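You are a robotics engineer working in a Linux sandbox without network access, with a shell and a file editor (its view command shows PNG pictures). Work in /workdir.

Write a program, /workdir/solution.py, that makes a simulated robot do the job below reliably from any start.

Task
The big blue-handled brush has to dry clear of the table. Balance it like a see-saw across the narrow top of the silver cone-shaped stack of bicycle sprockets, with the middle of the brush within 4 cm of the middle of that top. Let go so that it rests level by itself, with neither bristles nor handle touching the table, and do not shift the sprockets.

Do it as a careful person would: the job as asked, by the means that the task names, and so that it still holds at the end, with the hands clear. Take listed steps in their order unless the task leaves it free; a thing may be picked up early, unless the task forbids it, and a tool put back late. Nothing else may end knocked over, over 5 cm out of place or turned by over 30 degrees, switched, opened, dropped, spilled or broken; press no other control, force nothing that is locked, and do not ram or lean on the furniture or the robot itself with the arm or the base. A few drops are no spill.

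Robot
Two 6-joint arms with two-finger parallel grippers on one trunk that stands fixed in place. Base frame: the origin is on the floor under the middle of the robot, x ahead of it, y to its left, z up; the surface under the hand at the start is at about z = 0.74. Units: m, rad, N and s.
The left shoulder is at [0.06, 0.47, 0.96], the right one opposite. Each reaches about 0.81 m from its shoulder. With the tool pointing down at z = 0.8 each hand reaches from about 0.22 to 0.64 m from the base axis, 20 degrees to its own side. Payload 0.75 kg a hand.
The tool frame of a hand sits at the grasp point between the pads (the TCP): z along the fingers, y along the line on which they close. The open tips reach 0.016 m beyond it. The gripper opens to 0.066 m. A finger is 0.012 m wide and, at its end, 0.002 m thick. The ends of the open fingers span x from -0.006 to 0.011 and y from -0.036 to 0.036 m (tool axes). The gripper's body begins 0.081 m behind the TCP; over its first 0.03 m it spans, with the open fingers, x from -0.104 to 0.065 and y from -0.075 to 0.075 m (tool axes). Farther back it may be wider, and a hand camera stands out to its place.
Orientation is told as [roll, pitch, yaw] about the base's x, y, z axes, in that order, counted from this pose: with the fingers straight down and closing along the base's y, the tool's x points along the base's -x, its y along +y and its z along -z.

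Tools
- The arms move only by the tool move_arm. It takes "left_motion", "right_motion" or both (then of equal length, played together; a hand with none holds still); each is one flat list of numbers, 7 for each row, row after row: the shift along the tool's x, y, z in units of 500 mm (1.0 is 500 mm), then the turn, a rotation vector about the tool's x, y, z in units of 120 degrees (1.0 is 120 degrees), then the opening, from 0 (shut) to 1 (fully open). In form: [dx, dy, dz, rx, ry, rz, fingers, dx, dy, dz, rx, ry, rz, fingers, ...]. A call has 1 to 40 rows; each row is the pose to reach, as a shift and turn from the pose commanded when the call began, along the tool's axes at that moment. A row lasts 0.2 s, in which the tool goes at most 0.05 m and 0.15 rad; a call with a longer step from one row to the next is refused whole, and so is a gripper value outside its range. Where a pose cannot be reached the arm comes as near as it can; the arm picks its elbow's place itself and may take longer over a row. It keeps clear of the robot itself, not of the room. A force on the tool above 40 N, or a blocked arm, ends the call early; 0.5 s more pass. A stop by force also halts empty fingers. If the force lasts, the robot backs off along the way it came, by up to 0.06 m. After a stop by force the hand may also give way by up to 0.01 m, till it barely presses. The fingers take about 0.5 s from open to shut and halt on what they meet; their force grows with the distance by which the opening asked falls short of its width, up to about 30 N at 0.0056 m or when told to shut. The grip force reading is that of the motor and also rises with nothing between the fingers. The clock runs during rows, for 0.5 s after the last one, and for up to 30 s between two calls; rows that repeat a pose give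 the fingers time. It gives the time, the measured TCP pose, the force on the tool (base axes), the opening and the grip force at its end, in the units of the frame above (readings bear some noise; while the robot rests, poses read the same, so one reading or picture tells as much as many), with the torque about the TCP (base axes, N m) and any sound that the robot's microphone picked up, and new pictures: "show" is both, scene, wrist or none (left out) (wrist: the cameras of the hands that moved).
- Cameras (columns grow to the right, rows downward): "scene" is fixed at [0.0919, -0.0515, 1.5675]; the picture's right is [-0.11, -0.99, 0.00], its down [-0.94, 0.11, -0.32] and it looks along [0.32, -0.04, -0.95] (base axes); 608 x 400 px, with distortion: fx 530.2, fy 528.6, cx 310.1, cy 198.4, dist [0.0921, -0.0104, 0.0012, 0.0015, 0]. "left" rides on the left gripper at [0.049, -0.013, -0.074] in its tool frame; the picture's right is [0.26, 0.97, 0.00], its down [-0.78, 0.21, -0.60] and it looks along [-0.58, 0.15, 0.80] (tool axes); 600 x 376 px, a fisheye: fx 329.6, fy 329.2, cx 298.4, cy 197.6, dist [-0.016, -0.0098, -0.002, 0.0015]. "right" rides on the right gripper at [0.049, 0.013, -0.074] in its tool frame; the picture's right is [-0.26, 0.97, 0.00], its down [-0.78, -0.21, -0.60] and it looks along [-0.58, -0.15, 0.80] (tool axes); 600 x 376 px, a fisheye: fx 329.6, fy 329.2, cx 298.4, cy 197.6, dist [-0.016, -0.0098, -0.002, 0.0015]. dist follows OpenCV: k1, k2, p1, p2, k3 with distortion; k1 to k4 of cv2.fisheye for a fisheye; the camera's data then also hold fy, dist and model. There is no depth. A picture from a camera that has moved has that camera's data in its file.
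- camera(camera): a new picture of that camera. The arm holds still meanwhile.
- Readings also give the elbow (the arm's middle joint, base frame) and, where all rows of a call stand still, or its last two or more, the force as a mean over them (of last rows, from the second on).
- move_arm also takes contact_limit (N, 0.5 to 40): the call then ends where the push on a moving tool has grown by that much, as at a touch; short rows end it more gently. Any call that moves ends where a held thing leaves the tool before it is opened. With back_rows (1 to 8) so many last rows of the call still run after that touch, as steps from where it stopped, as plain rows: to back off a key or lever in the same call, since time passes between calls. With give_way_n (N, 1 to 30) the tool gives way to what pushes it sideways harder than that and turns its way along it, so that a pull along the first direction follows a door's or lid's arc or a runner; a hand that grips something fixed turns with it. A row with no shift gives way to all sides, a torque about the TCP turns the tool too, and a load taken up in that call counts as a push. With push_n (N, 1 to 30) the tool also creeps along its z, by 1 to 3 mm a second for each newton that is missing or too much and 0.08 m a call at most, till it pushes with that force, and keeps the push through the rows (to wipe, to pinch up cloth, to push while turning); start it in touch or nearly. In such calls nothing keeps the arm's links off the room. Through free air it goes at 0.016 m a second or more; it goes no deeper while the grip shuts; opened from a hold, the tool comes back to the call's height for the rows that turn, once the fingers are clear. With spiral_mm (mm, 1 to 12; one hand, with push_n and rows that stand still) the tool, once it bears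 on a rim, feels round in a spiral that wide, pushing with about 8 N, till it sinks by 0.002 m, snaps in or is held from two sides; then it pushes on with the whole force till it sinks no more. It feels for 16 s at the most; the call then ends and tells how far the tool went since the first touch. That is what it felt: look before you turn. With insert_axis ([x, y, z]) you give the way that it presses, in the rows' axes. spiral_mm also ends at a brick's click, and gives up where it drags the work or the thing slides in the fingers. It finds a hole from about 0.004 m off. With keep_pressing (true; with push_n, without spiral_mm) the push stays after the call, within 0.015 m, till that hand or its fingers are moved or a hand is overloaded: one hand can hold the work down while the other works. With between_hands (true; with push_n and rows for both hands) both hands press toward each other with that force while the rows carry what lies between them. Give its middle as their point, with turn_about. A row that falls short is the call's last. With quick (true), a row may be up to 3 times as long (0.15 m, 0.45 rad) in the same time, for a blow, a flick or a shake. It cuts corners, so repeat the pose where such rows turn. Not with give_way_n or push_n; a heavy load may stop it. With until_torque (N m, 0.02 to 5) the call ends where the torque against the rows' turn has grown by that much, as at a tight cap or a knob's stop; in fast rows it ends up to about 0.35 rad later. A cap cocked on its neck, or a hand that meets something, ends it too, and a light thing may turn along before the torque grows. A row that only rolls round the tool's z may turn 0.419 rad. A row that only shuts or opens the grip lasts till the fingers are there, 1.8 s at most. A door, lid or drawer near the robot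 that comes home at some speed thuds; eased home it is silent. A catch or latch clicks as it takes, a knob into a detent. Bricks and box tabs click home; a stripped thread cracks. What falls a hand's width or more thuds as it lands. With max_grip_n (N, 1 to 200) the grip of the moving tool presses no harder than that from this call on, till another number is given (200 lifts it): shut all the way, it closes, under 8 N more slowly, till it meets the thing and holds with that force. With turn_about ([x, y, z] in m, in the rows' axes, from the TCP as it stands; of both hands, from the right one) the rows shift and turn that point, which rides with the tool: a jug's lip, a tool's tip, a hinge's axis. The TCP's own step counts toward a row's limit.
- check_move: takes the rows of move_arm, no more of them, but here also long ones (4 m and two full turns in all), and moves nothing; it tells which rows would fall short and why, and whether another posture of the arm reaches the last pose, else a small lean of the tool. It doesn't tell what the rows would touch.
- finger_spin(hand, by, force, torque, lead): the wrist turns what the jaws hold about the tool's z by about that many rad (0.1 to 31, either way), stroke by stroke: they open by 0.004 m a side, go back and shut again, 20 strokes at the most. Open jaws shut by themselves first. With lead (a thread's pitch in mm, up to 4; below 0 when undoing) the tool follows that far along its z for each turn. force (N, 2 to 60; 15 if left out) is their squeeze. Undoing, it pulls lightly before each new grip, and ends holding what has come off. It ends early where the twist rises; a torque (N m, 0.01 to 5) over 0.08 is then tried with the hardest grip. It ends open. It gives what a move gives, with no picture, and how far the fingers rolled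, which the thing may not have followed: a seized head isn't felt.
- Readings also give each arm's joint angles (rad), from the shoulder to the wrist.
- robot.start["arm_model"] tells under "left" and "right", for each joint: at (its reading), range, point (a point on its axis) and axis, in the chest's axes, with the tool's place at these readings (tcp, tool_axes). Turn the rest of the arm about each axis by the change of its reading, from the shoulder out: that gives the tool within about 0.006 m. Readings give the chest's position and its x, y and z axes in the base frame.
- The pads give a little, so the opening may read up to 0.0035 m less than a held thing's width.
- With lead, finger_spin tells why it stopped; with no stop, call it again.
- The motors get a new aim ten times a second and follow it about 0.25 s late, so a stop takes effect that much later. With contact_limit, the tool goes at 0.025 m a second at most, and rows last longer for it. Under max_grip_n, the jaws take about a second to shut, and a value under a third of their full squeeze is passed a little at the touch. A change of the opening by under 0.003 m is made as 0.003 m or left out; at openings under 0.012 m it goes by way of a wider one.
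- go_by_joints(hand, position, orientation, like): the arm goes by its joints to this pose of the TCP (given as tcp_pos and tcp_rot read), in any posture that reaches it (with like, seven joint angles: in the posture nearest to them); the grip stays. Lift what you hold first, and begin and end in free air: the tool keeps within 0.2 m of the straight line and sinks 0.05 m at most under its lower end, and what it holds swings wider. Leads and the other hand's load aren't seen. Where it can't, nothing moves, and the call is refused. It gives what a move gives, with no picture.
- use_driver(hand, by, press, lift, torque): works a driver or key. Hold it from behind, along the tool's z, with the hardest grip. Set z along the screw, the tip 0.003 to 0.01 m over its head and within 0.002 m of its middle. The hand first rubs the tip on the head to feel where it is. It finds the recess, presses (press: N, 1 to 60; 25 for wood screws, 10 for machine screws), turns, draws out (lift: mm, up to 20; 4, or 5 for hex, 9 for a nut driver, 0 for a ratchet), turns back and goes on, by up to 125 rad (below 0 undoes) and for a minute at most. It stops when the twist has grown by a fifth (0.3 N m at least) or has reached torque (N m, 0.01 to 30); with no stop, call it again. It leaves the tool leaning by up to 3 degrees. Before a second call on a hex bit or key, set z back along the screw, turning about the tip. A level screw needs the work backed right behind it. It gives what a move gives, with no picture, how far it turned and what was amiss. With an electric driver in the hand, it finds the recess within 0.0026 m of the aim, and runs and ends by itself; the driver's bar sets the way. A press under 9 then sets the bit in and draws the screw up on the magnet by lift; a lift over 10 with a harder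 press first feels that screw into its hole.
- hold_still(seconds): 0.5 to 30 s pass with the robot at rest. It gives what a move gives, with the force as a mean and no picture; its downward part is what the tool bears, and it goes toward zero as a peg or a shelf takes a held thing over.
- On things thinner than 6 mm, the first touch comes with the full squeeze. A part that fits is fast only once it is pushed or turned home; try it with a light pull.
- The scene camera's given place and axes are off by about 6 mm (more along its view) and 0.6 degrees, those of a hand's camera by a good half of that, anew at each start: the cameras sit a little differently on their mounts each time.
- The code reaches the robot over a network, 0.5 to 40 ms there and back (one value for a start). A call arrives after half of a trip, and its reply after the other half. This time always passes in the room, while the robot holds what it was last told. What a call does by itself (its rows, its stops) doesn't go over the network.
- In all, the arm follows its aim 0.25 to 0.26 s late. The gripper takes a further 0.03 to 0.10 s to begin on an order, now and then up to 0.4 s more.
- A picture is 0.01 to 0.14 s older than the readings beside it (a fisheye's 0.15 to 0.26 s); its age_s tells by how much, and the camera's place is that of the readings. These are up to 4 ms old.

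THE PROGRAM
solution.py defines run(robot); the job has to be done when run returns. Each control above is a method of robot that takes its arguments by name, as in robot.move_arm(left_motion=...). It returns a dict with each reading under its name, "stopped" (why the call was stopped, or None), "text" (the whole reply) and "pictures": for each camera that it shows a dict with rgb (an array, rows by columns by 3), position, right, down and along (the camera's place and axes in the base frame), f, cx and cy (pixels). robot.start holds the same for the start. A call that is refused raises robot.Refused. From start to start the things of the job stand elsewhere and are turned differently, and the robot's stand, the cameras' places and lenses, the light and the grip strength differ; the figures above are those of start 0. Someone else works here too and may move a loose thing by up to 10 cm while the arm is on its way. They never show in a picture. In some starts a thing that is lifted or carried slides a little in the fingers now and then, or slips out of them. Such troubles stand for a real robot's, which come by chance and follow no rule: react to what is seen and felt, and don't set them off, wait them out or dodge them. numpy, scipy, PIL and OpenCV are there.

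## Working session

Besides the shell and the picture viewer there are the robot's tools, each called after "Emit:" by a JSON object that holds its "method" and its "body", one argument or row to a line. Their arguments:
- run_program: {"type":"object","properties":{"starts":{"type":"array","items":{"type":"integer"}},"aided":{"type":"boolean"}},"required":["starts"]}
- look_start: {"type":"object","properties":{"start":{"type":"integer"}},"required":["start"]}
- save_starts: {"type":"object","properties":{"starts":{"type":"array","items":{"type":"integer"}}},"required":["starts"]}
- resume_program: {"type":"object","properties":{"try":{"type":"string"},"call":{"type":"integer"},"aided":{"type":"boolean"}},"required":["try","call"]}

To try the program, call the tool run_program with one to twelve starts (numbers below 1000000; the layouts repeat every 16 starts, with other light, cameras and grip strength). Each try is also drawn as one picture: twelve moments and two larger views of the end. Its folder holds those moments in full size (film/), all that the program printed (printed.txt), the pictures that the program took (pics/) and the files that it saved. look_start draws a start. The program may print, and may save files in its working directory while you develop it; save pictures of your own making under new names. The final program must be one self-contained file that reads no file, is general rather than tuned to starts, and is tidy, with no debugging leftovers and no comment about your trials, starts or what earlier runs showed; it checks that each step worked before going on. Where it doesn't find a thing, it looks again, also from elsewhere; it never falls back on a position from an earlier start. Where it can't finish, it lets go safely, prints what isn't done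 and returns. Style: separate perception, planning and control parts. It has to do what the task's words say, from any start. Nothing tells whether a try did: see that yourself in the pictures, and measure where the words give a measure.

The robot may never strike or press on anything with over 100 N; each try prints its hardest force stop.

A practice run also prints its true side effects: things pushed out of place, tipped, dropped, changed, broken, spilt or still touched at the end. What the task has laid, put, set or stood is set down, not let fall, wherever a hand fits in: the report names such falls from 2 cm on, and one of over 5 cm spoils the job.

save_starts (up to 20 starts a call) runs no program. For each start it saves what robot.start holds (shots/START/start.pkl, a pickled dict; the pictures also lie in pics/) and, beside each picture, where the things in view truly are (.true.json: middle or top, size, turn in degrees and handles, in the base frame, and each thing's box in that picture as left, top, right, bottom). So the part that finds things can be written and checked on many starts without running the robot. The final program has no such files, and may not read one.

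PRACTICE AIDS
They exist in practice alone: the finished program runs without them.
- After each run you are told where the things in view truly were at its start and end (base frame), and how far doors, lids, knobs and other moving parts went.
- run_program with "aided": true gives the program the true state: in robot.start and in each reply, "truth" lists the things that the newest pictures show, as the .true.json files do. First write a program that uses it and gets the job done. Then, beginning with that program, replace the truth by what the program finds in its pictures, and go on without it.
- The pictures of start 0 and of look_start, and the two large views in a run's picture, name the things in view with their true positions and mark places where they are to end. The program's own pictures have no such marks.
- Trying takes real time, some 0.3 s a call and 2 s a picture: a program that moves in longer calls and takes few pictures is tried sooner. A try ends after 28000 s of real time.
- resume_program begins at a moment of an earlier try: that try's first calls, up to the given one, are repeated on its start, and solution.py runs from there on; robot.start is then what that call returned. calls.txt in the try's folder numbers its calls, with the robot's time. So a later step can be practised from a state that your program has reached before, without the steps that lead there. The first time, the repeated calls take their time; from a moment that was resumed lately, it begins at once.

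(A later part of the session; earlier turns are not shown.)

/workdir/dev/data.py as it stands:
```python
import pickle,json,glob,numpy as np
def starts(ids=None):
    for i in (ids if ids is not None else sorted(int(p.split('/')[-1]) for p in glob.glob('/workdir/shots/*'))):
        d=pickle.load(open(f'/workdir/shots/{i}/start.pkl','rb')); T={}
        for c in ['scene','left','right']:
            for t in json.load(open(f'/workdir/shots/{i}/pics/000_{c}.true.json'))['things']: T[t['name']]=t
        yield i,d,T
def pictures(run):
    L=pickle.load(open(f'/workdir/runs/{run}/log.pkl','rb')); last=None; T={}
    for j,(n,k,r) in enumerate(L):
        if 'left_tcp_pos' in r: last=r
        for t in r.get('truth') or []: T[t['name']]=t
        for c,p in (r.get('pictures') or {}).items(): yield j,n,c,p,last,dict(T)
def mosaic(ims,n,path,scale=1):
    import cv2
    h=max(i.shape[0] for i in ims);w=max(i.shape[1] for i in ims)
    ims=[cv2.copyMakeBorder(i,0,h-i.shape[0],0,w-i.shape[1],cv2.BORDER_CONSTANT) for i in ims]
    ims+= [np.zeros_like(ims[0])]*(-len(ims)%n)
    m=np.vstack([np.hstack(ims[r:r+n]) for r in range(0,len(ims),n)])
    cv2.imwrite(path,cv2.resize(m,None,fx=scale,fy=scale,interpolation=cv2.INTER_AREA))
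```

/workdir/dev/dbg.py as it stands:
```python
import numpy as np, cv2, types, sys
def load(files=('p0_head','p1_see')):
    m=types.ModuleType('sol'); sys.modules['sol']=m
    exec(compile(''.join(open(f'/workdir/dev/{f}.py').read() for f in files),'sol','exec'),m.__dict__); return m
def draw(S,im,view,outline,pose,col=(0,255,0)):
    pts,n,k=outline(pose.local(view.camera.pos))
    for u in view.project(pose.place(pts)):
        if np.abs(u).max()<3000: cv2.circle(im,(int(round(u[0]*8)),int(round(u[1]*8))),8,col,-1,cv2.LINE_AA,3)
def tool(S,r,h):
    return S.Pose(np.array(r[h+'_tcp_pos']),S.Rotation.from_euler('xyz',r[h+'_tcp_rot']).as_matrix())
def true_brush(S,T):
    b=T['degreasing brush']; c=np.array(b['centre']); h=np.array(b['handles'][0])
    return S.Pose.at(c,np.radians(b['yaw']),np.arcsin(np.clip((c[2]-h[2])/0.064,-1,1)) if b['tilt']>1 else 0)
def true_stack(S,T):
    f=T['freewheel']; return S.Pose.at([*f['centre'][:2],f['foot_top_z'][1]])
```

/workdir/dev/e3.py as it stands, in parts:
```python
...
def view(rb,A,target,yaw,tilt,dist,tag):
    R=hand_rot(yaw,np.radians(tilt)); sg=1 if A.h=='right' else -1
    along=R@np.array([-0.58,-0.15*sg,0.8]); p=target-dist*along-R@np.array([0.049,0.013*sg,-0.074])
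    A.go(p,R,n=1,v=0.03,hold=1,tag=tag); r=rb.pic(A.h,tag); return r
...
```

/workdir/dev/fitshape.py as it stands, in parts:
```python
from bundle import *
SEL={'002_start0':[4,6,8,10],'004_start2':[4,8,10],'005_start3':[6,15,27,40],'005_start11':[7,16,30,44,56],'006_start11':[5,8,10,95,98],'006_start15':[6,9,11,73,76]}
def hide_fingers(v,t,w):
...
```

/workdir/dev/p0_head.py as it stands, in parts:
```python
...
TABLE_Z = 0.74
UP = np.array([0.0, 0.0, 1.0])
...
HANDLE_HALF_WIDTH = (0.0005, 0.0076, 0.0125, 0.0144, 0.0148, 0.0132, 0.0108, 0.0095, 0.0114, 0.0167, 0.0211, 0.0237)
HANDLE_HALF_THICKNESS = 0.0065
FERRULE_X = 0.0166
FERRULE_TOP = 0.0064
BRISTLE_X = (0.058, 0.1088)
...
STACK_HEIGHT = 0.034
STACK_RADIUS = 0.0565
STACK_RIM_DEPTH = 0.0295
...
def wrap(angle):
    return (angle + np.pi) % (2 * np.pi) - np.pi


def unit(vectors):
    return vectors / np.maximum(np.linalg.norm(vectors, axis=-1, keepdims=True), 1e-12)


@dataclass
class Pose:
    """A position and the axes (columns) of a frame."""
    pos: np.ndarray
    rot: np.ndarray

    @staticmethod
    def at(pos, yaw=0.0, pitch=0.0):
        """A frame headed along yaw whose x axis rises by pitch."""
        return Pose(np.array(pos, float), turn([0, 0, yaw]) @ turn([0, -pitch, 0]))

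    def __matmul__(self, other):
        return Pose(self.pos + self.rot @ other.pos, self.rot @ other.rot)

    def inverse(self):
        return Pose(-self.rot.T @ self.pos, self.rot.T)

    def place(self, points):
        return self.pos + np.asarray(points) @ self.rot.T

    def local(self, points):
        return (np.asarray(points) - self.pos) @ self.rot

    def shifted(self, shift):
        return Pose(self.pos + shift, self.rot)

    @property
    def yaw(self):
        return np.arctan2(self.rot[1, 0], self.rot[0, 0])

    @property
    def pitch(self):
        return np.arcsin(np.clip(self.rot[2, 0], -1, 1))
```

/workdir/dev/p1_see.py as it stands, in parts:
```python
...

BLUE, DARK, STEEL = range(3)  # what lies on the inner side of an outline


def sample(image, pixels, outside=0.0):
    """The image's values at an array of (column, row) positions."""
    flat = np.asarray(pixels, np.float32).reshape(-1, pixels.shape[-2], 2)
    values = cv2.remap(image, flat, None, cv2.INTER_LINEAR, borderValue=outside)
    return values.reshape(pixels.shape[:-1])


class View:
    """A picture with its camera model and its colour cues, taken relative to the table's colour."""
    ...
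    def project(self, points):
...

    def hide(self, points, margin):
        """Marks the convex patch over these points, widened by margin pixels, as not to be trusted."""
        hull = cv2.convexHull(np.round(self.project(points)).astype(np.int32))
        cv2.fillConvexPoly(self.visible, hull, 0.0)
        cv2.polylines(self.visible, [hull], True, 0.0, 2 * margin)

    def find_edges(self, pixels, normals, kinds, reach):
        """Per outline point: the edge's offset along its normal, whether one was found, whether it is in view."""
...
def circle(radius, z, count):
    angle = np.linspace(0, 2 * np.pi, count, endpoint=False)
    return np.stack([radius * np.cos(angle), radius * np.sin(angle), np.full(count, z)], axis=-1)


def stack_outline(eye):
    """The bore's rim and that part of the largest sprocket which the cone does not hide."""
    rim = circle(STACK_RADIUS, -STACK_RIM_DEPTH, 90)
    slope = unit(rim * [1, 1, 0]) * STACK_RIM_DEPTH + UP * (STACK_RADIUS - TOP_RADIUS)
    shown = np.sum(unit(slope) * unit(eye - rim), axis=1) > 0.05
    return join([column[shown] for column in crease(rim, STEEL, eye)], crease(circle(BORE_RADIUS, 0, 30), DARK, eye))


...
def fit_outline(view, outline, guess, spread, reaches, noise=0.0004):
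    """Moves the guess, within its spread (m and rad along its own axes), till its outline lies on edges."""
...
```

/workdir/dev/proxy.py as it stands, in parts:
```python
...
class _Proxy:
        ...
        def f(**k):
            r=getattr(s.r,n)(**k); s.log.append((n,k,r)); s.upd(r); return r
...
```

Emit:
{"method": "run_program", "body": {
  "starts": [17,20,21,22,23,24],
  "aided": true
}}

```text
start 17: the program ran to its end; ended at 17 s after 9 calls; force stops 0; side effects: none; picture: runs/007_start17/film.png
truly, at the start (base frame, m): degreasing brush middle [0.345, -0.159, 0.748], turned -15.0 degrees; freewheel middle [0.38, 0.075, 0.757], turned 46.0 degrees; freewheel sprockets middle [0.38, 0.075, 0.752], turned to 0.0 degrees (shut 0.0, open 360.0); plus key middle [0.566, -0.154, 0.785], slid to -0.0 (shut 0.0, open 0.002); power key middle [0.553, -0.156, 0.771], slid to -0.0 (shut 0.0, open 0.002); handlebar display middle [0.583, -0.181, 0.767], turned -90.0 degrees; minus key middle [0.54, -0.158, 0.757], slid to -0.0 (shut 0.0, open 0.002); grease brush middle [0.38, 0.22, 0.746], turned -10.0 degrees; zip slider middle [0.608, -0.287, 0.765], slid to 0.0 (shut 0.0, open 0.197); display lead middle [0.573, -0.061, 0.752]; case lid middle [0.718, -0.362, 0.78], turned to -0.0 degrees (shut 0.0, open 170.0); throttle grip middle [0.654, -0.069, 0.76], turned to -0.0 degrees (shut 0.0, open 65.0); zip case middle [0.718, -0.362, 0.754], turned -78.0 degrees; left clamp screw middle [0.713, -0.165, 0.75], turned to 0.0 degrees (shut 0.0, open 360.0); display plug middle [0.575, 0.296, 0.744], turned 180.0 degrees; hose clamp middle [0.719, -0.146, 0.75], turned -90.0 degrees
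truly, at the end (base frame, m): degreasing brush middle [0.345, -0.159, 0.748], turned -15.0 degrees; freewheel middle [0.38, 0.075, 0.757], turned 46.0 degrees; grease brush middle [0.38, 0.22, 0.746], turned -10.0 degrees; display plug middle [0.575, 0.296, 0.744], turned 180.0 degrees; zip slider middle [0.608, -0.287, 0.765], slid to 0.0 (shut 0.0, open 0.197); handlebar display middle [0.583, -0.181, 0.767], turned -90.0 degrees; minus key middle [0.54, -0.158, 0.757], slid to -0.0 (shut 0.0, open 0.002); power key middle [0.553, -0.156, 0.771], slid to -0.0 (shut 0.0, open 0.002); plus key middle [0.566, -0.154, 0.785], slid to -0.0 (shut 0.0, open 0.002); case lid middle [0.718, -0.362, 0.78], turned to -0.0 degrees (shut 0.0, open 170.0); freewheel sprockets middle [0.38, 0.075, 0.752], turned to 0.0 degrees (shut 0.0, open 360.0); zip case middle [0.718, -0.362, 0.754], turned -78.0 degrees
truly, parts that move: freewheel sprockets turns from 0 (shut) to 360 (open) degrees: 0 at the start, 0 to 0 on the way, 0 at the end; plus key slides from 0 (shut) to 2 (open) mm: -0 at the start, -0 to -0 on the way, -0 at the end; power key slides from 0 (shut) to 2 (open) mm: -0 at the start, -0 to -0 on the way, -0 at the end; minus key slides from 0 (shut) to 2 (open) mm: -0 at the start, -0 to -0 on the way, -0 at the end; zip slider slides from 0 (shut) to 197 (open) mm: 0 at the start, 0 to 0 on the way, 0 at the end; case lid turns from 0 (shut) to 170 (open) degrees: -0 at the start, -0 to -0 on the way, -0 at the end; throttle grip turns from 0 (shut) to 65 (open) degrees: -0 at the start, -0 to -0 on the way, -0 at the end; left clamp screw turns from 0 (shut) to 360 (open) degrees: 0 at the start, 0 to 0 on the way, 0 at the end
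[ 1.5 -0.5 -0.2] [ 1.1  0.3 -0.7] [-0.7  2.5 -0.6] [-1.2 -2.2 -2. ]

start 20: the program ran to its end; ended at 17 s after 9 calls; force stops 0; side effects: none; picture: runs/007_start20/film.png
truly, at the start (base frame, m): degreasing brush middle [0.414, -0.235, 0.748], turned -48.0 degrees; freewheel middle [0.445, 0.073, 0.757], turned 119.0 degrees; freewheel sprockets middle [0.445, 0.073, 0.752], turned to 0.0 degrees (shut 0.0, open 360.0); grease brush middle [0.43, 0.22, 0.746], turned -10.0 degrees; plus key middle [0.616, -0.154, 0.785], slid to -0.0 (shut 0.0, open 0.002); zip slider middle [0.658, -0.287, 0.765], slid to 0.0 (shut 0.0, open 0.197); handlebar display middle [0.633, -0.181, 0.767], turned -90.0 degrees; power key middle [0.603, -0.156, 0.771], slid to -0.0 (shut 0.0, open 0.002); minus key middle [0.59, -0.157, 0.757], slid to -0.0 (shut 0.0, open 0.002); display lead middle [0.623, -0.061, 0.752]; case lid middle [0.768, -0.362, 0.78], turned to -0.0 degrees (shut 0.0, open 170.0); zip case middle [0.768, -0.362, 0.754], turned -78.0 degrees; display plug middle [0.625, 0.296, 0.744], turned 180.0 degrees
truly, at the end (base frame, m): degreasing brush middle [0.414, -0.235, 0.748], turned -48.0 degrees; freewheel middle [0.445, 0.073, 0.757], turned 119.0 degrees; grease brush middle [0.43, 0.22, 0.746], turned -10.0 degrees; display plug middle [0.625, 0.296, 0.744], turned 180.0 degrees; zip slider middle [0.658, -0.287, 0.765], slid to 0.0 (shut 0.0, open 0.197); handlebar display middle [0.633, -0.181, 0.767], turned -90.0 degrees; minus key middle [0.59, -0.157, 0.757], slid to -0.0 (shut 0.0, open 0.002); power key middle [0.603, -0.156, 0.771], slid to -0.0 (shut 0.0, open 0.002)
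truly, parts that move: freewheel sprockets turns from 0 (shut) to 360 (open) degrees: 0 at the start, 0 to 0 on the way, 0 at the end; plus key slides from 0 (shut) to 2 (open) mm: -0 at the start, -0 to -0 on the way, -0 at the end; zip slider slides from 0 (shut) to 197 (open) mm: 0 at the start, 0 to 0 on the way, 0 at the end; power key slides from 0 (shut) to 2 (open) mm: -0 at the start, -0 to -0 on the way, -0 at the end; minus key slides from 0 (shut) to 2 (open) mm: -0 at the start, -0 to -0 on the way, -0 at the end; case lid turns from 0 (shut) to 170 (open) degrees: -0 at the start, -0 to -0 on the way, -0 at the end; throttle grip turns from 0 (shut) to 65 (open) degrees: -0 at the start, -0 to -0 on the way, -0 at the end
[0.9 0.9 0.7] [2.5 1.4 0.9] [ 2.   1.1 -2.6] [-4.1 -5.6 -4.2]

start 21: the program ran to its end; ended at 17 s after 9 calls; force stops 0; side effects: none; picture: runs/007_start21/film.png
truly, at the start (base frame, m): degreasing brush middle [0.402, -0.209, 0.748], turned 49.0 degrees; freewheel middle [0.432, 0.119, 0.757], turned 69.0 degrees; freewheel sprockets middle [0.432, 0.119, 0.752], turned to 0.0 degrees (shut 0.0, open 360.0); zip slider middle [0.608, -0.187, 0.765], slid to 0.0 (shut 0.0, open 0.197); handlebar display middle [0.583, -0.081, 0.767], turned -90.0 degrees; plus key middle [0.566, -0.054, 0.785], slid to -0.0 (shut 0.0, open 0.002); power key middle [0.553, -0.056, 0.771], slid to -0.0 (shut 0.0, open 0.002); minus key middle [0.54, -0.058, 0.757], slid to -0.0 (shut 0.0, open 0.002); grease brush middle [0.38, 0.32, 0.746], turned -10.0 degrees; display lead middle [0.573, 0.039, 0.752]; case lid middle [0.718, -0.262, 0.78], turned to -0.0 degrees (shut 0.0, open 170.0); zip case middle [0.718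, -0.262, 0.754], turned -78.0 degrees; throttle grip middle [0.654, 0.031, 0.76], turned to -0.0 degrees (shut 0.0, open 65.0); right clamp screw middle [0.742, -0.13, 0.75], turned to -0.0 degrees (shut 0.0, open 360.0); left clamp screw middle [0.713, -0.065, 0.75], turned to 0.0 degrees (shut 0.0, open 360.0); hose clamp middle [0.749, -0.111, 0.75], turned -90.0 degrees
truly, at the end (base frame, m): degreasing brush middle [0.402, -0.209, 0.748], turned 49.0 degrees; freewheel middle [0.432, 0.119, 0.757], turned 69.0 degrees; grease brush middle [0.38, 0.32, 0.746], turned -10.0 degrees; freewheel sprockets middle [0.432, 0.119, 0.752], turned to 0.0 degrees (shut 0.0, open 360.0); cut-off brake middle [0.618, -0.708, 0.756], turned -90.0 degrees; zip slider middle [0.608, -0.187, 0.765], slid to 0.0 (shut 0.0, open 0.197)
truly, parts that move: freewheel sprockets turns from 0 (shut) to 360 (open) degrees: 0 at the start, 0 to 0 on the way, 0 at the end; zip slider slides from 0 (shut) to 197 (open) mm: 0 at the start, 0 to 0 on the way, 0 at the end; plus key slides from 0 (shut) to 2 (open) mm: -0 at the start, -0 to -0 on the way, -0 at the end; power key slides from 0 (shut) to 2 (open) mm: -0 at the start, -0 to -0 on the way, -0 at the end; minus key slides from 0 (shut) to 2 (open) mm: -0 at the start, -0 to -0 on the way, -0 at the end; case lid turns from 0 (shut) to 170 (open) degrees: -0 at the start, -0 to -0 on the way, -0 at the end; throttle grip turns from 0 (shut) to 65 (open) degrees: -0 at the start, -0 to -0 on the way, -0 at the end; right clamp screw turns from 0 (shut) to 360 (open) degrees: -0 at the start, -0 to -0 on the way, -0 at the end
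[ 0.6 -1.8  0.1] [1.4 0.5 0.2] [ 0.7  4.4 -2.9] [-1.2 -1.6 -2.3]

start 22: the program ran to its end; ended at 18 s after 9 calls; force stops 0; side effects: none; picture: runs/007_start22/film.png
truly, at the start (base frame, m): degreasing brush middle [0.327, -0.065, 0.748], turned 163.0 degrees; freewheel middle [0.406, 0.19, 0.757], turned 18.0 degrees; power key middle [0.553, -0.056, 0.771], slid to -0.0 (shut 0.0, open 0.002); plus key middle [0.566, -0.054, 0.785], slid to -0.0 (shut 0.0, open 0.002); minus key middle [0.54, -0.058, 0.757], slid to -0.0 (shut 0.0, open 0.002); handlebar display middle [0.583, -0.081, 0.767], turned -90.0 degrees; zip slider middle [0.608, -0.187, 0.765], slid to 0.0 (shut 0.0, open 0.197); freewheel sprockets middle [0.406, 0.19, 0.752], turned to 0.0 degrees (shut 0.0, open 360.0); display lead middle [0.573, 0.039, 0.752]; grease brush middle [0.38, 0.32, 0.746], turned -10.0 degrees; throttle grip middle [0.654, 0.031, 0.76], turned to -0.0 degrees (shut 0.0, open 65.0); hose clamp middle [0.719, -0.046, 0.75], turned -90.0 degrees; case lid middle [0.718, -0.262, 0.78], turned to -0.0 degrees (shut 0.0, open 170.0); torque arm middle [0.728, -0.035, 0.742], turned -90.0 degrees; axle plate middle [0.731, -0.056, 0.742], turned -90.0 degrees; zip case middle [0.718, -0.262, 0.754], turned -78.0 degrees
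truly, at the end (base frame, m): degreasing brush middle [0.327, -0.065, 0.748], turned 163.0 degrees; freewheel middle [0.406, 0.19, 0.757], turned 18.0 degrees; grease brush middle [0.38, 0.32, 0.746], turned -10.0 degrees; display plug middle [0.575, 0.396, 0.744], turned 180.0 degrees; freewheel sprockets middle [0.406, 0.19, 0.752], turned to 0.0 degrees (shut 0.0, open 360.0); cut-off brake middle [0.618, -0.708, 0.756], turned -90.0 degrees; zip slider middle [0.608, -0.187, 0.765], slid to 0.0 (shut 0.0, open 0.197)
truly, parts that move: power key slides from 0 (shut) to 2 (open) mm: -0 at the start, -0 to -0 on the way, -0 at the end; plus key slides from 0 (shut) to 2 (open) mm: -0 at the start, -0 to -0 on the way, -0 at the end; minus key slides from 0 (shut) to 2 (open) mm: -0 at the start, -0 to -0 on the way, -0 at the end; zip slider slides from 0 (shut) to 197 (open) mm: 0 at the start, 0 to 0 on the way, 0 at the end; freewheel sprockets turns from 0 (shut) to 360 (open) degrees: 0 at the start, 0 to 0 on the way, 0 at the end; throttle grip turns from 0 (shut) to 65 (open) degrees: -0 at the start, -0 to -0 on the way, -0 at the end; case lid turns from 0 (shut) to 170 (open) degrees: -0 at the start, -0 to -0 on the way, -0 at the end
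[ 0.8 -0.8  0.9] [ 2.7  2.3 -0.1] [ 1.5  4.2 -2.5] [-1.2 -3.5  0.1]

start 23: the program ran to its end; ended at 18 s after 9 calls; force stops 0; side effects: none; picture: runs/007_start23/film.png
truly, at the start (base frame, m): degreasing brush middle [0.298, -0.107, 0.748], turned -28.0 degrees; freewheel middle [0.302, 0.19, 0.757], turned 30.0 degrees; freewheel sprockets middle [0.302, 0.19, 0.752], turned to 0.0 degrees (shut 0.0, open 360.0); grease brush middle [0.38, 0.27, 0.746], turned -10.0 degrees; plus key middle [0.566, -0.104, 0.785], slid to -0.0 (shut 0.0, open 0.002); power key middle [0.553, -0.106, 0.771], slid to -0.0 (shut 0.0, open 0.002); minus key middle [0.54, -0.108, 0.757], slid to -0.0 (shut 0.0, open 0.002); handlebar display middle [0.583, -0.131, 0.767], turned -90.0 degrees; display lead middle [0.573, -0.011, 0.752]; display plug middle [0.575, 0.346, 0.744], turned 180.0 degrees; zip slider middle [0.608, -0.237, 0.765], slid to 0.0 (shut 0.0, open 0.197); throttle grip middle [0.654, -0.019, 0.76], turned to -0.0 degrees (shut 0.0, open 65.0); throttle lead middle [0.714, 0.202, 0.744]; hose clamp middle [0.719, -0.096, 0.75], turned -90.0 degrees; torque arm middle [0.728, -0.085, 0.742], turned -90.0 degrees; twist throttle middle [0.73, -0.015, 0.761], turned -78.0 degrees
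truly, at the end (base frame, m): degreasing brush middle [0.298, -0.107, 0.748], turned -28.0 degrees; freewheel middle [0.302, 0.19, 0.757], turned 30.0 degrees; grease brush middle [0.38, 0.27, 0.746], turned -10.0 degrees; display plug middle [0.575, 0.346, 0.744], turned 180.0 degrees; freewheel sprockets middle [0.302, 0.19, 0.752], turned to 0.0 degrees (shut 0.0, open 360.0); zip slider middle [0.608, -0.237, 0.765], slid to 0.0 (shut 0.0, open 0.197); handlebar display middle [0.583, -0.131, 0.767], turned -90.0 degrees; case lid middle [0.718, -0.312, 0.78], turned to -0.0 degrees (shut 0.0, open 170.0)
truly, parts that move: freewheel sprockets turns from 0 (shut) to 360 (open) degrees: 0 at the start, 0 to 0 on the way, 0 at the end; plus key slides from 0 (shut) to 2 (open) mm: -0 at the start, -0 to -0 on the way, -0 at the end; power key slides from 0 (shut) to 2 (open) mm: -0 at the start, -0 to -0 on the way, -0 at the end; minus key slides from 0 (shut) to 2 (open) mm: -0 at the start, -0 to -0 on the way, -0 at the end; zip slider slides from 0 (shut) to 197 (open) mm: 0 at the start, 0 to 0 on the way, 0 at the end; throttle grip turns from 0 (shut) to 65 (open) degrees: -0 at the start, -0 to -0 on the way, -0 at the end; case lid turns from 0 (shut) to 170 (open) degrees: -0 at the start, -0 to -0 on the way, -0 at the end
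[ 2.2 -1.2  1.1] [-0.7  3.3  0.1] [-2.3  3.2 -2.5] [ 0.9 -5.5 -2.6]

start 24: the program ran to its end; ended at 17 s after 9 calls; force stops 0; side effects: none; picture: runs/007_start24/film.png
truly, at the start (base frame, m): degreasing brush middle [0.28, -0.139, 0.748], turned -43.0 degrees; freewheel middle [0.315, 0.118, 0.757], turned -38.0 degrees; plus key middle [0.566, -0.154, 0.785], slid to -0.0 (shut 0.0, open 0.002); power key middle [0.553, -0.156, 0.771], slid to -0.0 (shut 0.0, open 0.002); minus key middle [0.54, -0.158, 0.757], slid to -0.0 (shut 0.0, open 0.002); handlebar display middle [0.583, -0.181, 0.767], turned -90.0 degrees; freewheel sprockets middle [0.315, 0.118, 0.752], turned to 0.0 degrees (shut 0.0, open 360.0); grease brush middle [0.38, 0.22, 0.746], turned -10.0 degrees; zip slider middle [0.608, -0.287, 0.765], slid to 0.0 (shut 0.0, open 0.197); display lead middle [0.573, -0.061, 0.752]; throttle grip middle [0.654, -0.069, 0.76], turned to -0.0 degrees (shut 0.0, open 65.0); display plug middle [0.575, 0.296, 0.744], turned 180.0 degrees; left clamp screw middle [0.713, -0.165, 0.75], turned to 0.0 degrees (shut 0.0, open 360.0); hose clamp middle [0.719, -0.146, 0.75], turned -90.0 degrees; case lid middle [0.718, -0.362, 0.78], turned to -0.0 degrees (shut 0.0, open 170.0); torque arm middle [0.728, -0.135, 0.742], turned -90.0 degrees
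truly, at the end (base frame, m): degreasing brush middle [0.28, -0.139, 0.748], turned -43.0 degrees; freewheel middle [0.315, 0.118, 0.757], turned -38.0 degrees; grease brush middle [0.38, 0.22, 0.746], turned -10.0 degrees; display plug middle [0.575, 0.296, 0.744], turned 180.0 degrees; zip slider middle [0.608, -0.287, 0.765], slid to 0.0 (shut 0.0, open 0.197); freewheel sprockets middle [0.315, 0.118, 0.752], turned to 0.0 degrees (shut 0.0, open 360.0); handlebar display middle [0.583, -0.181, 0.767], turned -90.0 degrees; minus key middle [0.54, -0.158, 0.757], slid to -0.0 (shut 0.0, open 0.002); power key middle [0.553, -0.156, 0.771], slid to -0.0 (shut 0.0, open 0.002); plus key middle [0.566, -0.154, 0.785], slid to -0.0 (shut 0.0, open 0.002); case lid middle [0.718, -0.362, 0.78], turned to -0.0 degrees (shut 0.0, open 170.0); zip case middle [0.718, -0.362, 0.754], turned -78.0 degrees
truly, parts that move: plus key slides from 0 (shut) to 2 (open) mm: -0 at the start, -0 to -0 on the way, -0 at the end; power key slides from 0 (shut) to 2 (open) mm: -0 at the start, -0 to -0 on the way, -0 at the end; minus key slides from 0 (shut) to 2 (open) mm: -0 at the start, -0 to -0 on the way, -0 at the end; freewheel sprockets turns from 0 (shut) to 360 (open) degrees: 0 at the start, 0 to 0 on the way, 0 at the end; zip slider slides from 0 (shut) to 197 (open) mm: 0 at the start, 0 to 0 on the way, 0 at the end; throttle grip turns from 0 (shut) to 65 (open) degrees: -0 at the start, -0 to -0 on the way, -0 at the end; left clamp screw turns from 0 (shut) to 360 (open) degrees: 0 at the start, 0 to 0 on the way, 0 at the end; case lid turns from 0 (shut) to 170 (open) degrees: -0 at the start, -0 to -0 on the way, -0 at the end
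[ 0.8 -1.7 -0.8] [-0.8  0.7 -0.8] [-1.   1.9 -0.3] [ 1.1 -1.6 -0.4]
```

```bash
cd /workdir/dev; cat > v1.py <<'E'
from data import *; from dbg import *
ims=[];w=[]
for r in sorted(glob.glob('/workdir/runs/007_*')):
    for j,n,c,p,last,T in pictures(r.split('/')[-1]):
        if j>0: (ims if c=='scene' else w).append(cv2.cvtColor(p['rgb'],cv2.COLOR_RGB2BGR))
mosaic(ims+w[:6],3,'/workdir/pics/m.png',0.9)
E
python3 v1.py
```

```text
(no output)
```

View /workdir/pics/m.png

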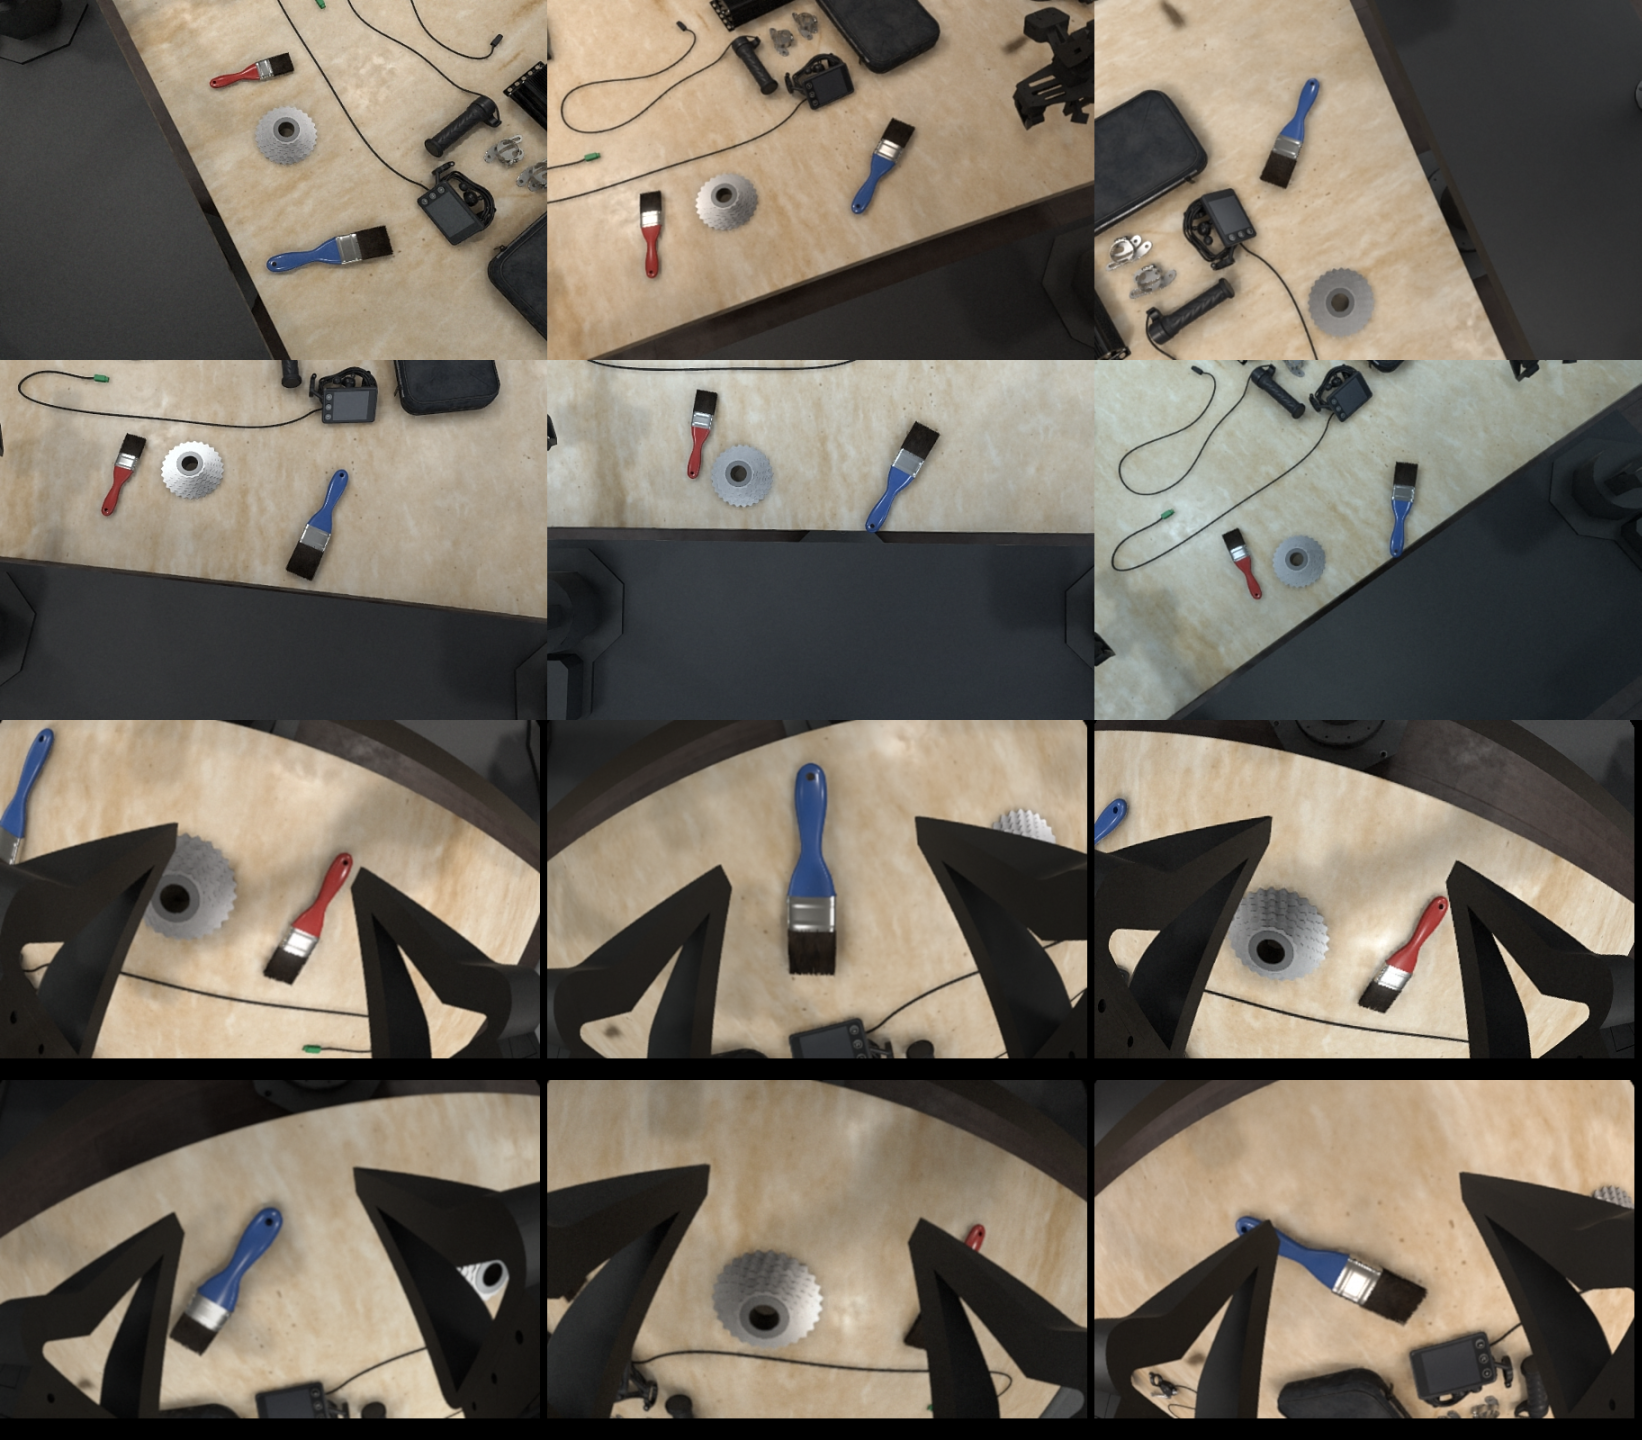

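```bash
cd /workdir/dev; python3 - <<'E'
s=open('p0_head.py').read()
a=s.index('@dataclass\nclass Pose')
s=s[:a]+'''@dataclass
class Pose:
    """A position and the axes (columns) of a frame, or a batch of them."""
    pos: np.ndarray
    rot: np.ndarray

    @staticmethod
    def at(pos, yaw=0.0, pitch=0.0):
        """A frame headed along yaw whose x axis rises by pitch."""
        angles = np.stack(np.broadcast_arrays(0.0, -pitch, yaw), axis=-1)
        return Pose(np.array(pos, float), Rotation.from_euler("xyz", angles).as_matrix())

    def __matmul__(self, other):
        return Pose(self.place(other.pos), self.rot @ other.rot)

    def __getitem__(self, index):
        return Pose(self.pos[index], self.rot[index])

    def inverse(self):
        return Pose(-self.rot.T @ self.pos, self.rot.T)

    def place(self, points):
        return self.pos + np.einsum("...ij,...j->...i", self.rot, points)

    def local(self, points):
        return (points - self.pos) @ self.rot

    def shifted(self, shift):
        return Pose(self.pos + shift, self.rot)

    @property
    def yaw(self):
        return np.arctan2(self.rot[..., 1, 0], self.rot[..., 0, 0])

    @property
    def pitch(self):
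        return np.arcsin(np.clip(self.rot[..., 2, 0], -1, 1))
'''
open('p0_head.py','w').write(s)
E
cat > p1b_find.py <<'E'


def best_fit(fits, least_count):
    """The pose of the fit that explains most of its outline, or None if none is convincing."""
    fits = [fit for fit in fits if fit.support > 0.45 and fit.count >= least_count]
    return max(fits, key=lambda fit: fit.count * fit.support).pose if fits else None


def fit_brush(view, guess, spread):
    return fit_outline(view, brush_outline, guess, spread, (0.016, 0.010, 0.006, 0.004, 0.003))


def fit_stack(view, guess, spread):
    return fit_outline(view, stack_outline, guess, spread, (0.014, 0.009, 0.006, 0.004), noise=0.0008)


def handle_patches(view, z):
    """Middle and direction of each blue patch that could be the handle, if that lies at height z."""
    blue = (view.from_above(view.blue, z) > 0.5).astype(np.uint8)
    _, labels, stats, _ = cv2.connectedComponentsWithStats(blue)
    areas = stats[:, cv2.CC_STAT_AREA] * CELL ** 2
    for label in np.flatnonzero((areas > 0.0012) & (areas < 0.007)):
        points = GRID[labels == label]
        axis = np.linalg.eigh(np.cov(points.T))[1][:, -1]
        yield points.mean(axis=0) + z * UP, np.arctan2(axis[1], axis[0])


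def find_brush(view):
    """Searches the whole view for the brush: flat on the table, raised, or tipped either way."""
    spread = [0.02, 0.02, 0.008, 0.05, 0.08, 0.2] if view.fisheye else [0.02, 0.02, 0.003, 0.01, 0.01, 0.2]
    fits = []
    for height, pitch in ((0.009, 0.0), (0.041, 0.0), (0.024, 0.3), (0.05, -0.3)):
        for middle, heading in handle_patches(view, TABLE_Z + height):
            for yaw in (heading, heading + np.pi):
                fits.append(fit_brush(view, Pose.at(middle, yaw, pitch) @ Pose.at([-HANDLE_MIDDLE_X, 0, 0]), spread))
    return best_fit(fits, 60)


def find_stack(view):
    """Searches the whole view for a steel-coloured disc of the stack's size and fits its outline."""
    steel = ((view.tint > 0.09) & (view.tint < 0.5) & (view.light > 0.25)).astype(np.float32)
    table = ((view.tint < 0.09) & (view.light > 0.4)).astype(np.float32)
    radius = np.hypot(*np.mgrid[-40:41, -40:41]) * CELL / STACK_RADIUS
    score = 1.0
    for image, zone in ((steel, radius < 0.9), (table, (radius > 1.1) & (radius < 1.35))):
        cover = cv2.filter2D(view.from_above(image, TABLE_Z + STACK_HEIGHT - STACK_RIM_DEPTH), -1, zone / zone.sum())
        score = score * cover
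    peaks = np.argwhere((score == cv2.dilate(score, np.ones((25, 25)))) & (score > 0.04))
    peaks = sorted(map(tuple, peaks), key=lambda peak: -score[peak])[:4]
    spread = [0.02, 0.02, 0.006, 0.04, 0.04, 0.001] if view.fisheye else [0.02, 0.02, 0.002, 0.01, 0.01, 0.001]
    return best_fit([fit_stack(view, Pose.at(GRID[peak] + (TABLE_Z + STACK_HEIGHT) * UP), spread) for peak in peaks], 25)
E
python3 - <<'E'
s=open('/workdir/dev/p1_see.py').read()
s=s.replace('''BLUE, DARK, STEEL = range(3)  # what lies on the inner side of an outline
''','''BLUE, DARK, STEEL = range(3)  # what lies on the inner side of an outline
CELL = 0.002
GRID = np.stack(np.meshgrid(np.arange(0.1, 0.7, CELL), np.arange(-0.55, 0.55, CELL), 0.0, indexing="ij"), axis=-1)[:, :, 0]
''')
s=s.replace('''    def hide(self''','''    def from_above(self, image, z):
        """The image as it falls on the cells of GRID, raised to height z."""
        return sample(image * self.visible, self.project(GRID + z * UP))

    def hide(self''')
open('/workdir/dev/p1_see.py','w').write(s)
s=open('/workdir/dev/p0_head.py').read()
s=s.replace('HANDLE_HALF_THICKNESS = 0.0065\n','HANDLE_HALF_THICKNESS = 0.0065\nHANDLE_MIDDLE_X = -0.041\n')
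open('/workdir/dev/p0_head.py','w').write(s)
s=open('/workdir/dev/dbg.py').read().replace("('p0_head','p1_see')","('p0_head','p1_see','p1b_find')")
open('/workdir/dev/dbg.py','w').write(s)
E
cat > t1.py <<'E'
from data import *; from dbg import *; import time
S=load(); np.set_printoptions(precision=1,suppress=True,linewidth=200)
last=[]; bf=S.best_fit
def best(fits,n):
    last[:]=sorted([(f.count,round(float(f.support),2)) for f in fits],reverse=True)[:3]; return bf(fits,n)
S.best_fit=best
def rep(tag,p,T,hand=None):
    v=S.View(p); t0=time.time()
    b=S.find_brush(v); tb=true_brush(S,T); lb=list(last); t1=time.time()
    s=S.find_stack(v); ts=true_stack(S,T); t2=time.time()
    print(tag,'B',None if b is None else (str((b.pos-tb.pos)*1000),round(float(np.degrees(S.wrap(b.yaw-tb.yaw)))),round(float(np.degrees(b.pitch)))),lb,'S',None if s is None else (s.pos-ts.pos)*1000,last[:2],round(t1-t0,2),round(t2-t1,2))
for r in sorted(glob.glob('/workdir/runs/00[567]_*')):
    for j,n,c,p,l,T in pictures(r.split('/')[-1]):
        if j>0 and c=='scene': rep(r[-7:],p,T)
for i,d,T in starts(): rep(i,d['pictures']['scene'],T)
E
python3 t1.py
```

```text
start11 B ('[ 6.3 -0.   1.7]', 0, 0) [(127, 0.8), (124, 0.78), (104, 0.66)] S [3.3 1.8 0.5] [(99, 0.82), (98, 0.82)] 0.12 0.06
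_start3 B ('[19.9  3.2  2.3]', 0, 0) [(150, 0.95), (121, 0.77), (115, 0.73)] S [22.2  4.   0.7] [(98, 0.82), (45, 0.38)] 0.11 0.06
start11 B ('[ 6.3 -0.   1.6]', 0, 0) [(125, 0.79), (125, 0.79), (110, 0.71)] S [3.3 1.8 0.5] [(99, 0.82), (99, 0.82)] 0.12 0.06
start11 B ('[3.4 2.9 3.4]', 0, -17) [(139, 0.88), (125, 0.79), (115, 0.73)] S [2.9 1.9 0.3] [(56, 0.47), (40, 0.33)] 0.12 0.06
start15 B ('[-14.1  -0.6  31.5]', 0, 0) [(133, 0.84), (113, 0.72), (99, 0.63)] S [-8.6  3.6  0.5] [(80, 0.67), (37, 0.31)] 0.11 0.06
start15 B ('[-7.5  1.6 -0.6]', 1, 17) [(125, 0.79), (105, 0.66), (95, 0.6)] S None [(43, 0.36), (37, 0.31)] 0.12 0.06
start17 B ('[-4.8  0.5  2.5]', -1, 0) [(138, 0.87), (116, 0.73), (105, 0.66)] S [-1.8 -3.   0.5] [(91, 0.76), (37, 0.31)] 0.11 0.06
start20 B ('[-6.6  7.9  1. ]', 0, 0) [(139, 0.88), (108, 0.68), (95, 0.6)] S [-5.2  3.5  0.4] [(97, 0.81), (92, 0.77)] 0.12 0.06
start21 B ('[ 1.8 -0.  33.4]', 0, 0) [(129, 0.82), (119, 0.75), (99, 0.63)] S [ 2.3 -3.6  0.5] [(67, 0.56), (45, 0.38)] 0.12 0.06
start22 B ('[-5.   8.1 30.4]', -1, 0) [(131, 0.83), (120, 0.76), (104, 0.66)] S [5.5 5.9 0.3] [(61, 0.51), (38, 0.32)] 0.11 0.06
start23 B ('[-0.2  9.8  2.5]', -1, 0) [(120, 0.76), (116, 0.73), (104, 0.66)] S [5.2 7.8 0.6] [(80, 0.67), (6, 0.05)] 0.11 0.06
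start24 B ('[-8.1  2.4 31.3]', -1, 0) [(114, 0.72), (111, 0.7), (103, 0.65)] S [ 1.  -4.8  0.6] [(92, 0.77), (35, 0.29)] 0.11 0.06
0 B ('[-12.    5.8   3.1]', 0, 0) [(141, 0.89), (129, 0.82), (112, 0.71)] S [-9.9  5.5  0.4] [(93, 0.78), (91, 0.76)] 0.11 0.06
1 B ('[-9.8  1.3 31.4]', -1, 0) [(132, 0.84), (127, 0.8), (123, 0.78)] S [ 0.  -7.5  0.6] [(88, 0.73), (40, 0.33)] 0.12 0.06
2 B ('[-11.1  -1.2  30.9]', 0, 0) [(101, 0.64), (89, 0.56), (68, 0.43)] S [-1.1 -5.9  0.7] [(91, 0.76), (40, 0.33)] 0.12 0.06
3 B ('[19.6  3.3  2.1]', 0, 0) [(146, 0.92), (136, 0.86), (118, 0.75)] S [21.9  3.4  0.6] [(105, 0.88), (47, 0.39)] 0.12 0.06
4 B None [] S [-6.1 -0.5  0.4] [(104, 0.87), (41, 0.34)] 0.05 0.06
5 B ('[ 5.8 -5.7 32.3]', 0, 0) [(76, 0.48), (62, 0.39), (36, 0.23)] S [ 2.1 -9.4  0. ] [(94, 0.78), (36, 0.3)] 0.12 0.06
6 B ('[ 4.6 -0.4 32. ]', 0, 0) [(93, 0.59), (91, 0.58), (89, 0.56)] S [ 4.9 -1.   0.2] [(88, 0.73), (42, 0.35)] 0.12 0.06
7 B ('[-5.3 -0.   2.4]', 0, 0) [(132, 0.84), (110, 0.7), (107, 0.68)] S [-4.4 -4.1  0.6] [(94, 0.78), (30, 0.25)] 0.12 0.06
8 B ('[-4.8  7.3 29.5]', 0, -17) [(98, 0.62), (97, 0.61), (92, 0.58)] S [1.3 3.1 0.4] [(67, 0.56), (30, 0.25)] 0.12 0.06
9 B ('[-4.3  4.   2.5]', 1, 0) [(128, 0.81), (106, 0.67), (101, 0.64)] S [-4.2  4.6  0.5] [(84, 0.7), (48, 0.4)] 0.12 0.06
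10 B ('[ 2.8 14.5  1.7]', 0, 0) [(126, 0.8), (105, 0.66), (102, 0.65)] S [ 1.1 10.2  0.4] [(101, 0.84), (46, 0.38)] 0.12 0.06
11 B ('[-2.5 10.3 31.2]', 0, 0) [(134, 0.85), (130, 0.82), (105, 0.68)] S [3.6 1.8 0.6] [(90, 0.75), (18, 0.26)] 0.13 0.06
12 B ('[-0.8 -0.  31.3]', 0, 0) [(125, 0.79), (106, 0.67), (101, 0.64)] S [10.   0.6  0.5] [(78, 0.65), (75, 0.62)] 0.13 0.06
13 B ('[6.7 0.1 2.1]', 1, 0) [(138, 0.87), (121, 0.77), (109, 0.69)] S [ 3.9 -0.6  0.7] [(94, 0.78), (52, 0.43)] 0.13 0.07
14 B ('[ 9.  -4.4  1.8]', 1, 0) [(126, 0.8), (106, 0.67), (105, 0.66)] S [ 5.3 -8.4 -1.7] [(69, 0.57), (23, 0.19)] 0.13 0.06
15 B ('[-14.1  -0.6  31.4]', 0, 0) [(127, 0.8), (112, 0.71), (96, 0.61)] S [-8.4  3.9  0.5] [(81, 0.68), (38, 0.32)] 0.13 0.06
```

```bash
cd /workdir/dev; cat > v2.py <<'E'
from data import *; from dbg import *; import time
S=load(); ims=[]
def rep(p,T):
    v=S.View(p); s=S.find_stack(v) or true_stack(S,T)
    pts,o,k=S.stack_outline(s.local(v.camera.pos)); px=v.project(s.place(pts)); n=S.unit(v.project(s.place(pts+1e-4*o))-px)
    off,ok,iv=v.find_edges(px,n,k,3); c=v.project(s.pos).astype(int); Z=3
    def crop(im): return cv2.resize(cv2.copyMakeBorder(im,60,60,60,60,0)[c[1]:c[1]+120,c[0]:c[0]+120],None,fx=Z,fy=Z,interpolation=cv2.INTER_NEAREST)
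    a=crop(cv2.cvtColor(p['rgb'],cv2.COLOR_RGB2BGR)); b=crop(cv2.cvtColor(np.clip(v.tint*400+100,0,255).astype(np.uint8),cv2.COLOR_GRAY2BGR))
    for u,g in zip(px+off[:,None]*n,ok):
        q=(u-c+60.5)*Z; cv2.circle(b,(int(q[0]),int(q[1])),2,(0,255,0) if g else (0,0,255),-1)
    ims.extend([a,b])
for r in ['007_start21','007_start22','006_start15']:
    for j,n,c,p,l,T in pictures(r):
        if j>0 and c=='scene': rep(p,T)
for i,d,T in starts([14,8]): rep(d['pictures']['scene'],T)
mosaic(ims,4,'/workdir/pics/m.png')
E
python3 v2.py
```

```text
(no output)
```

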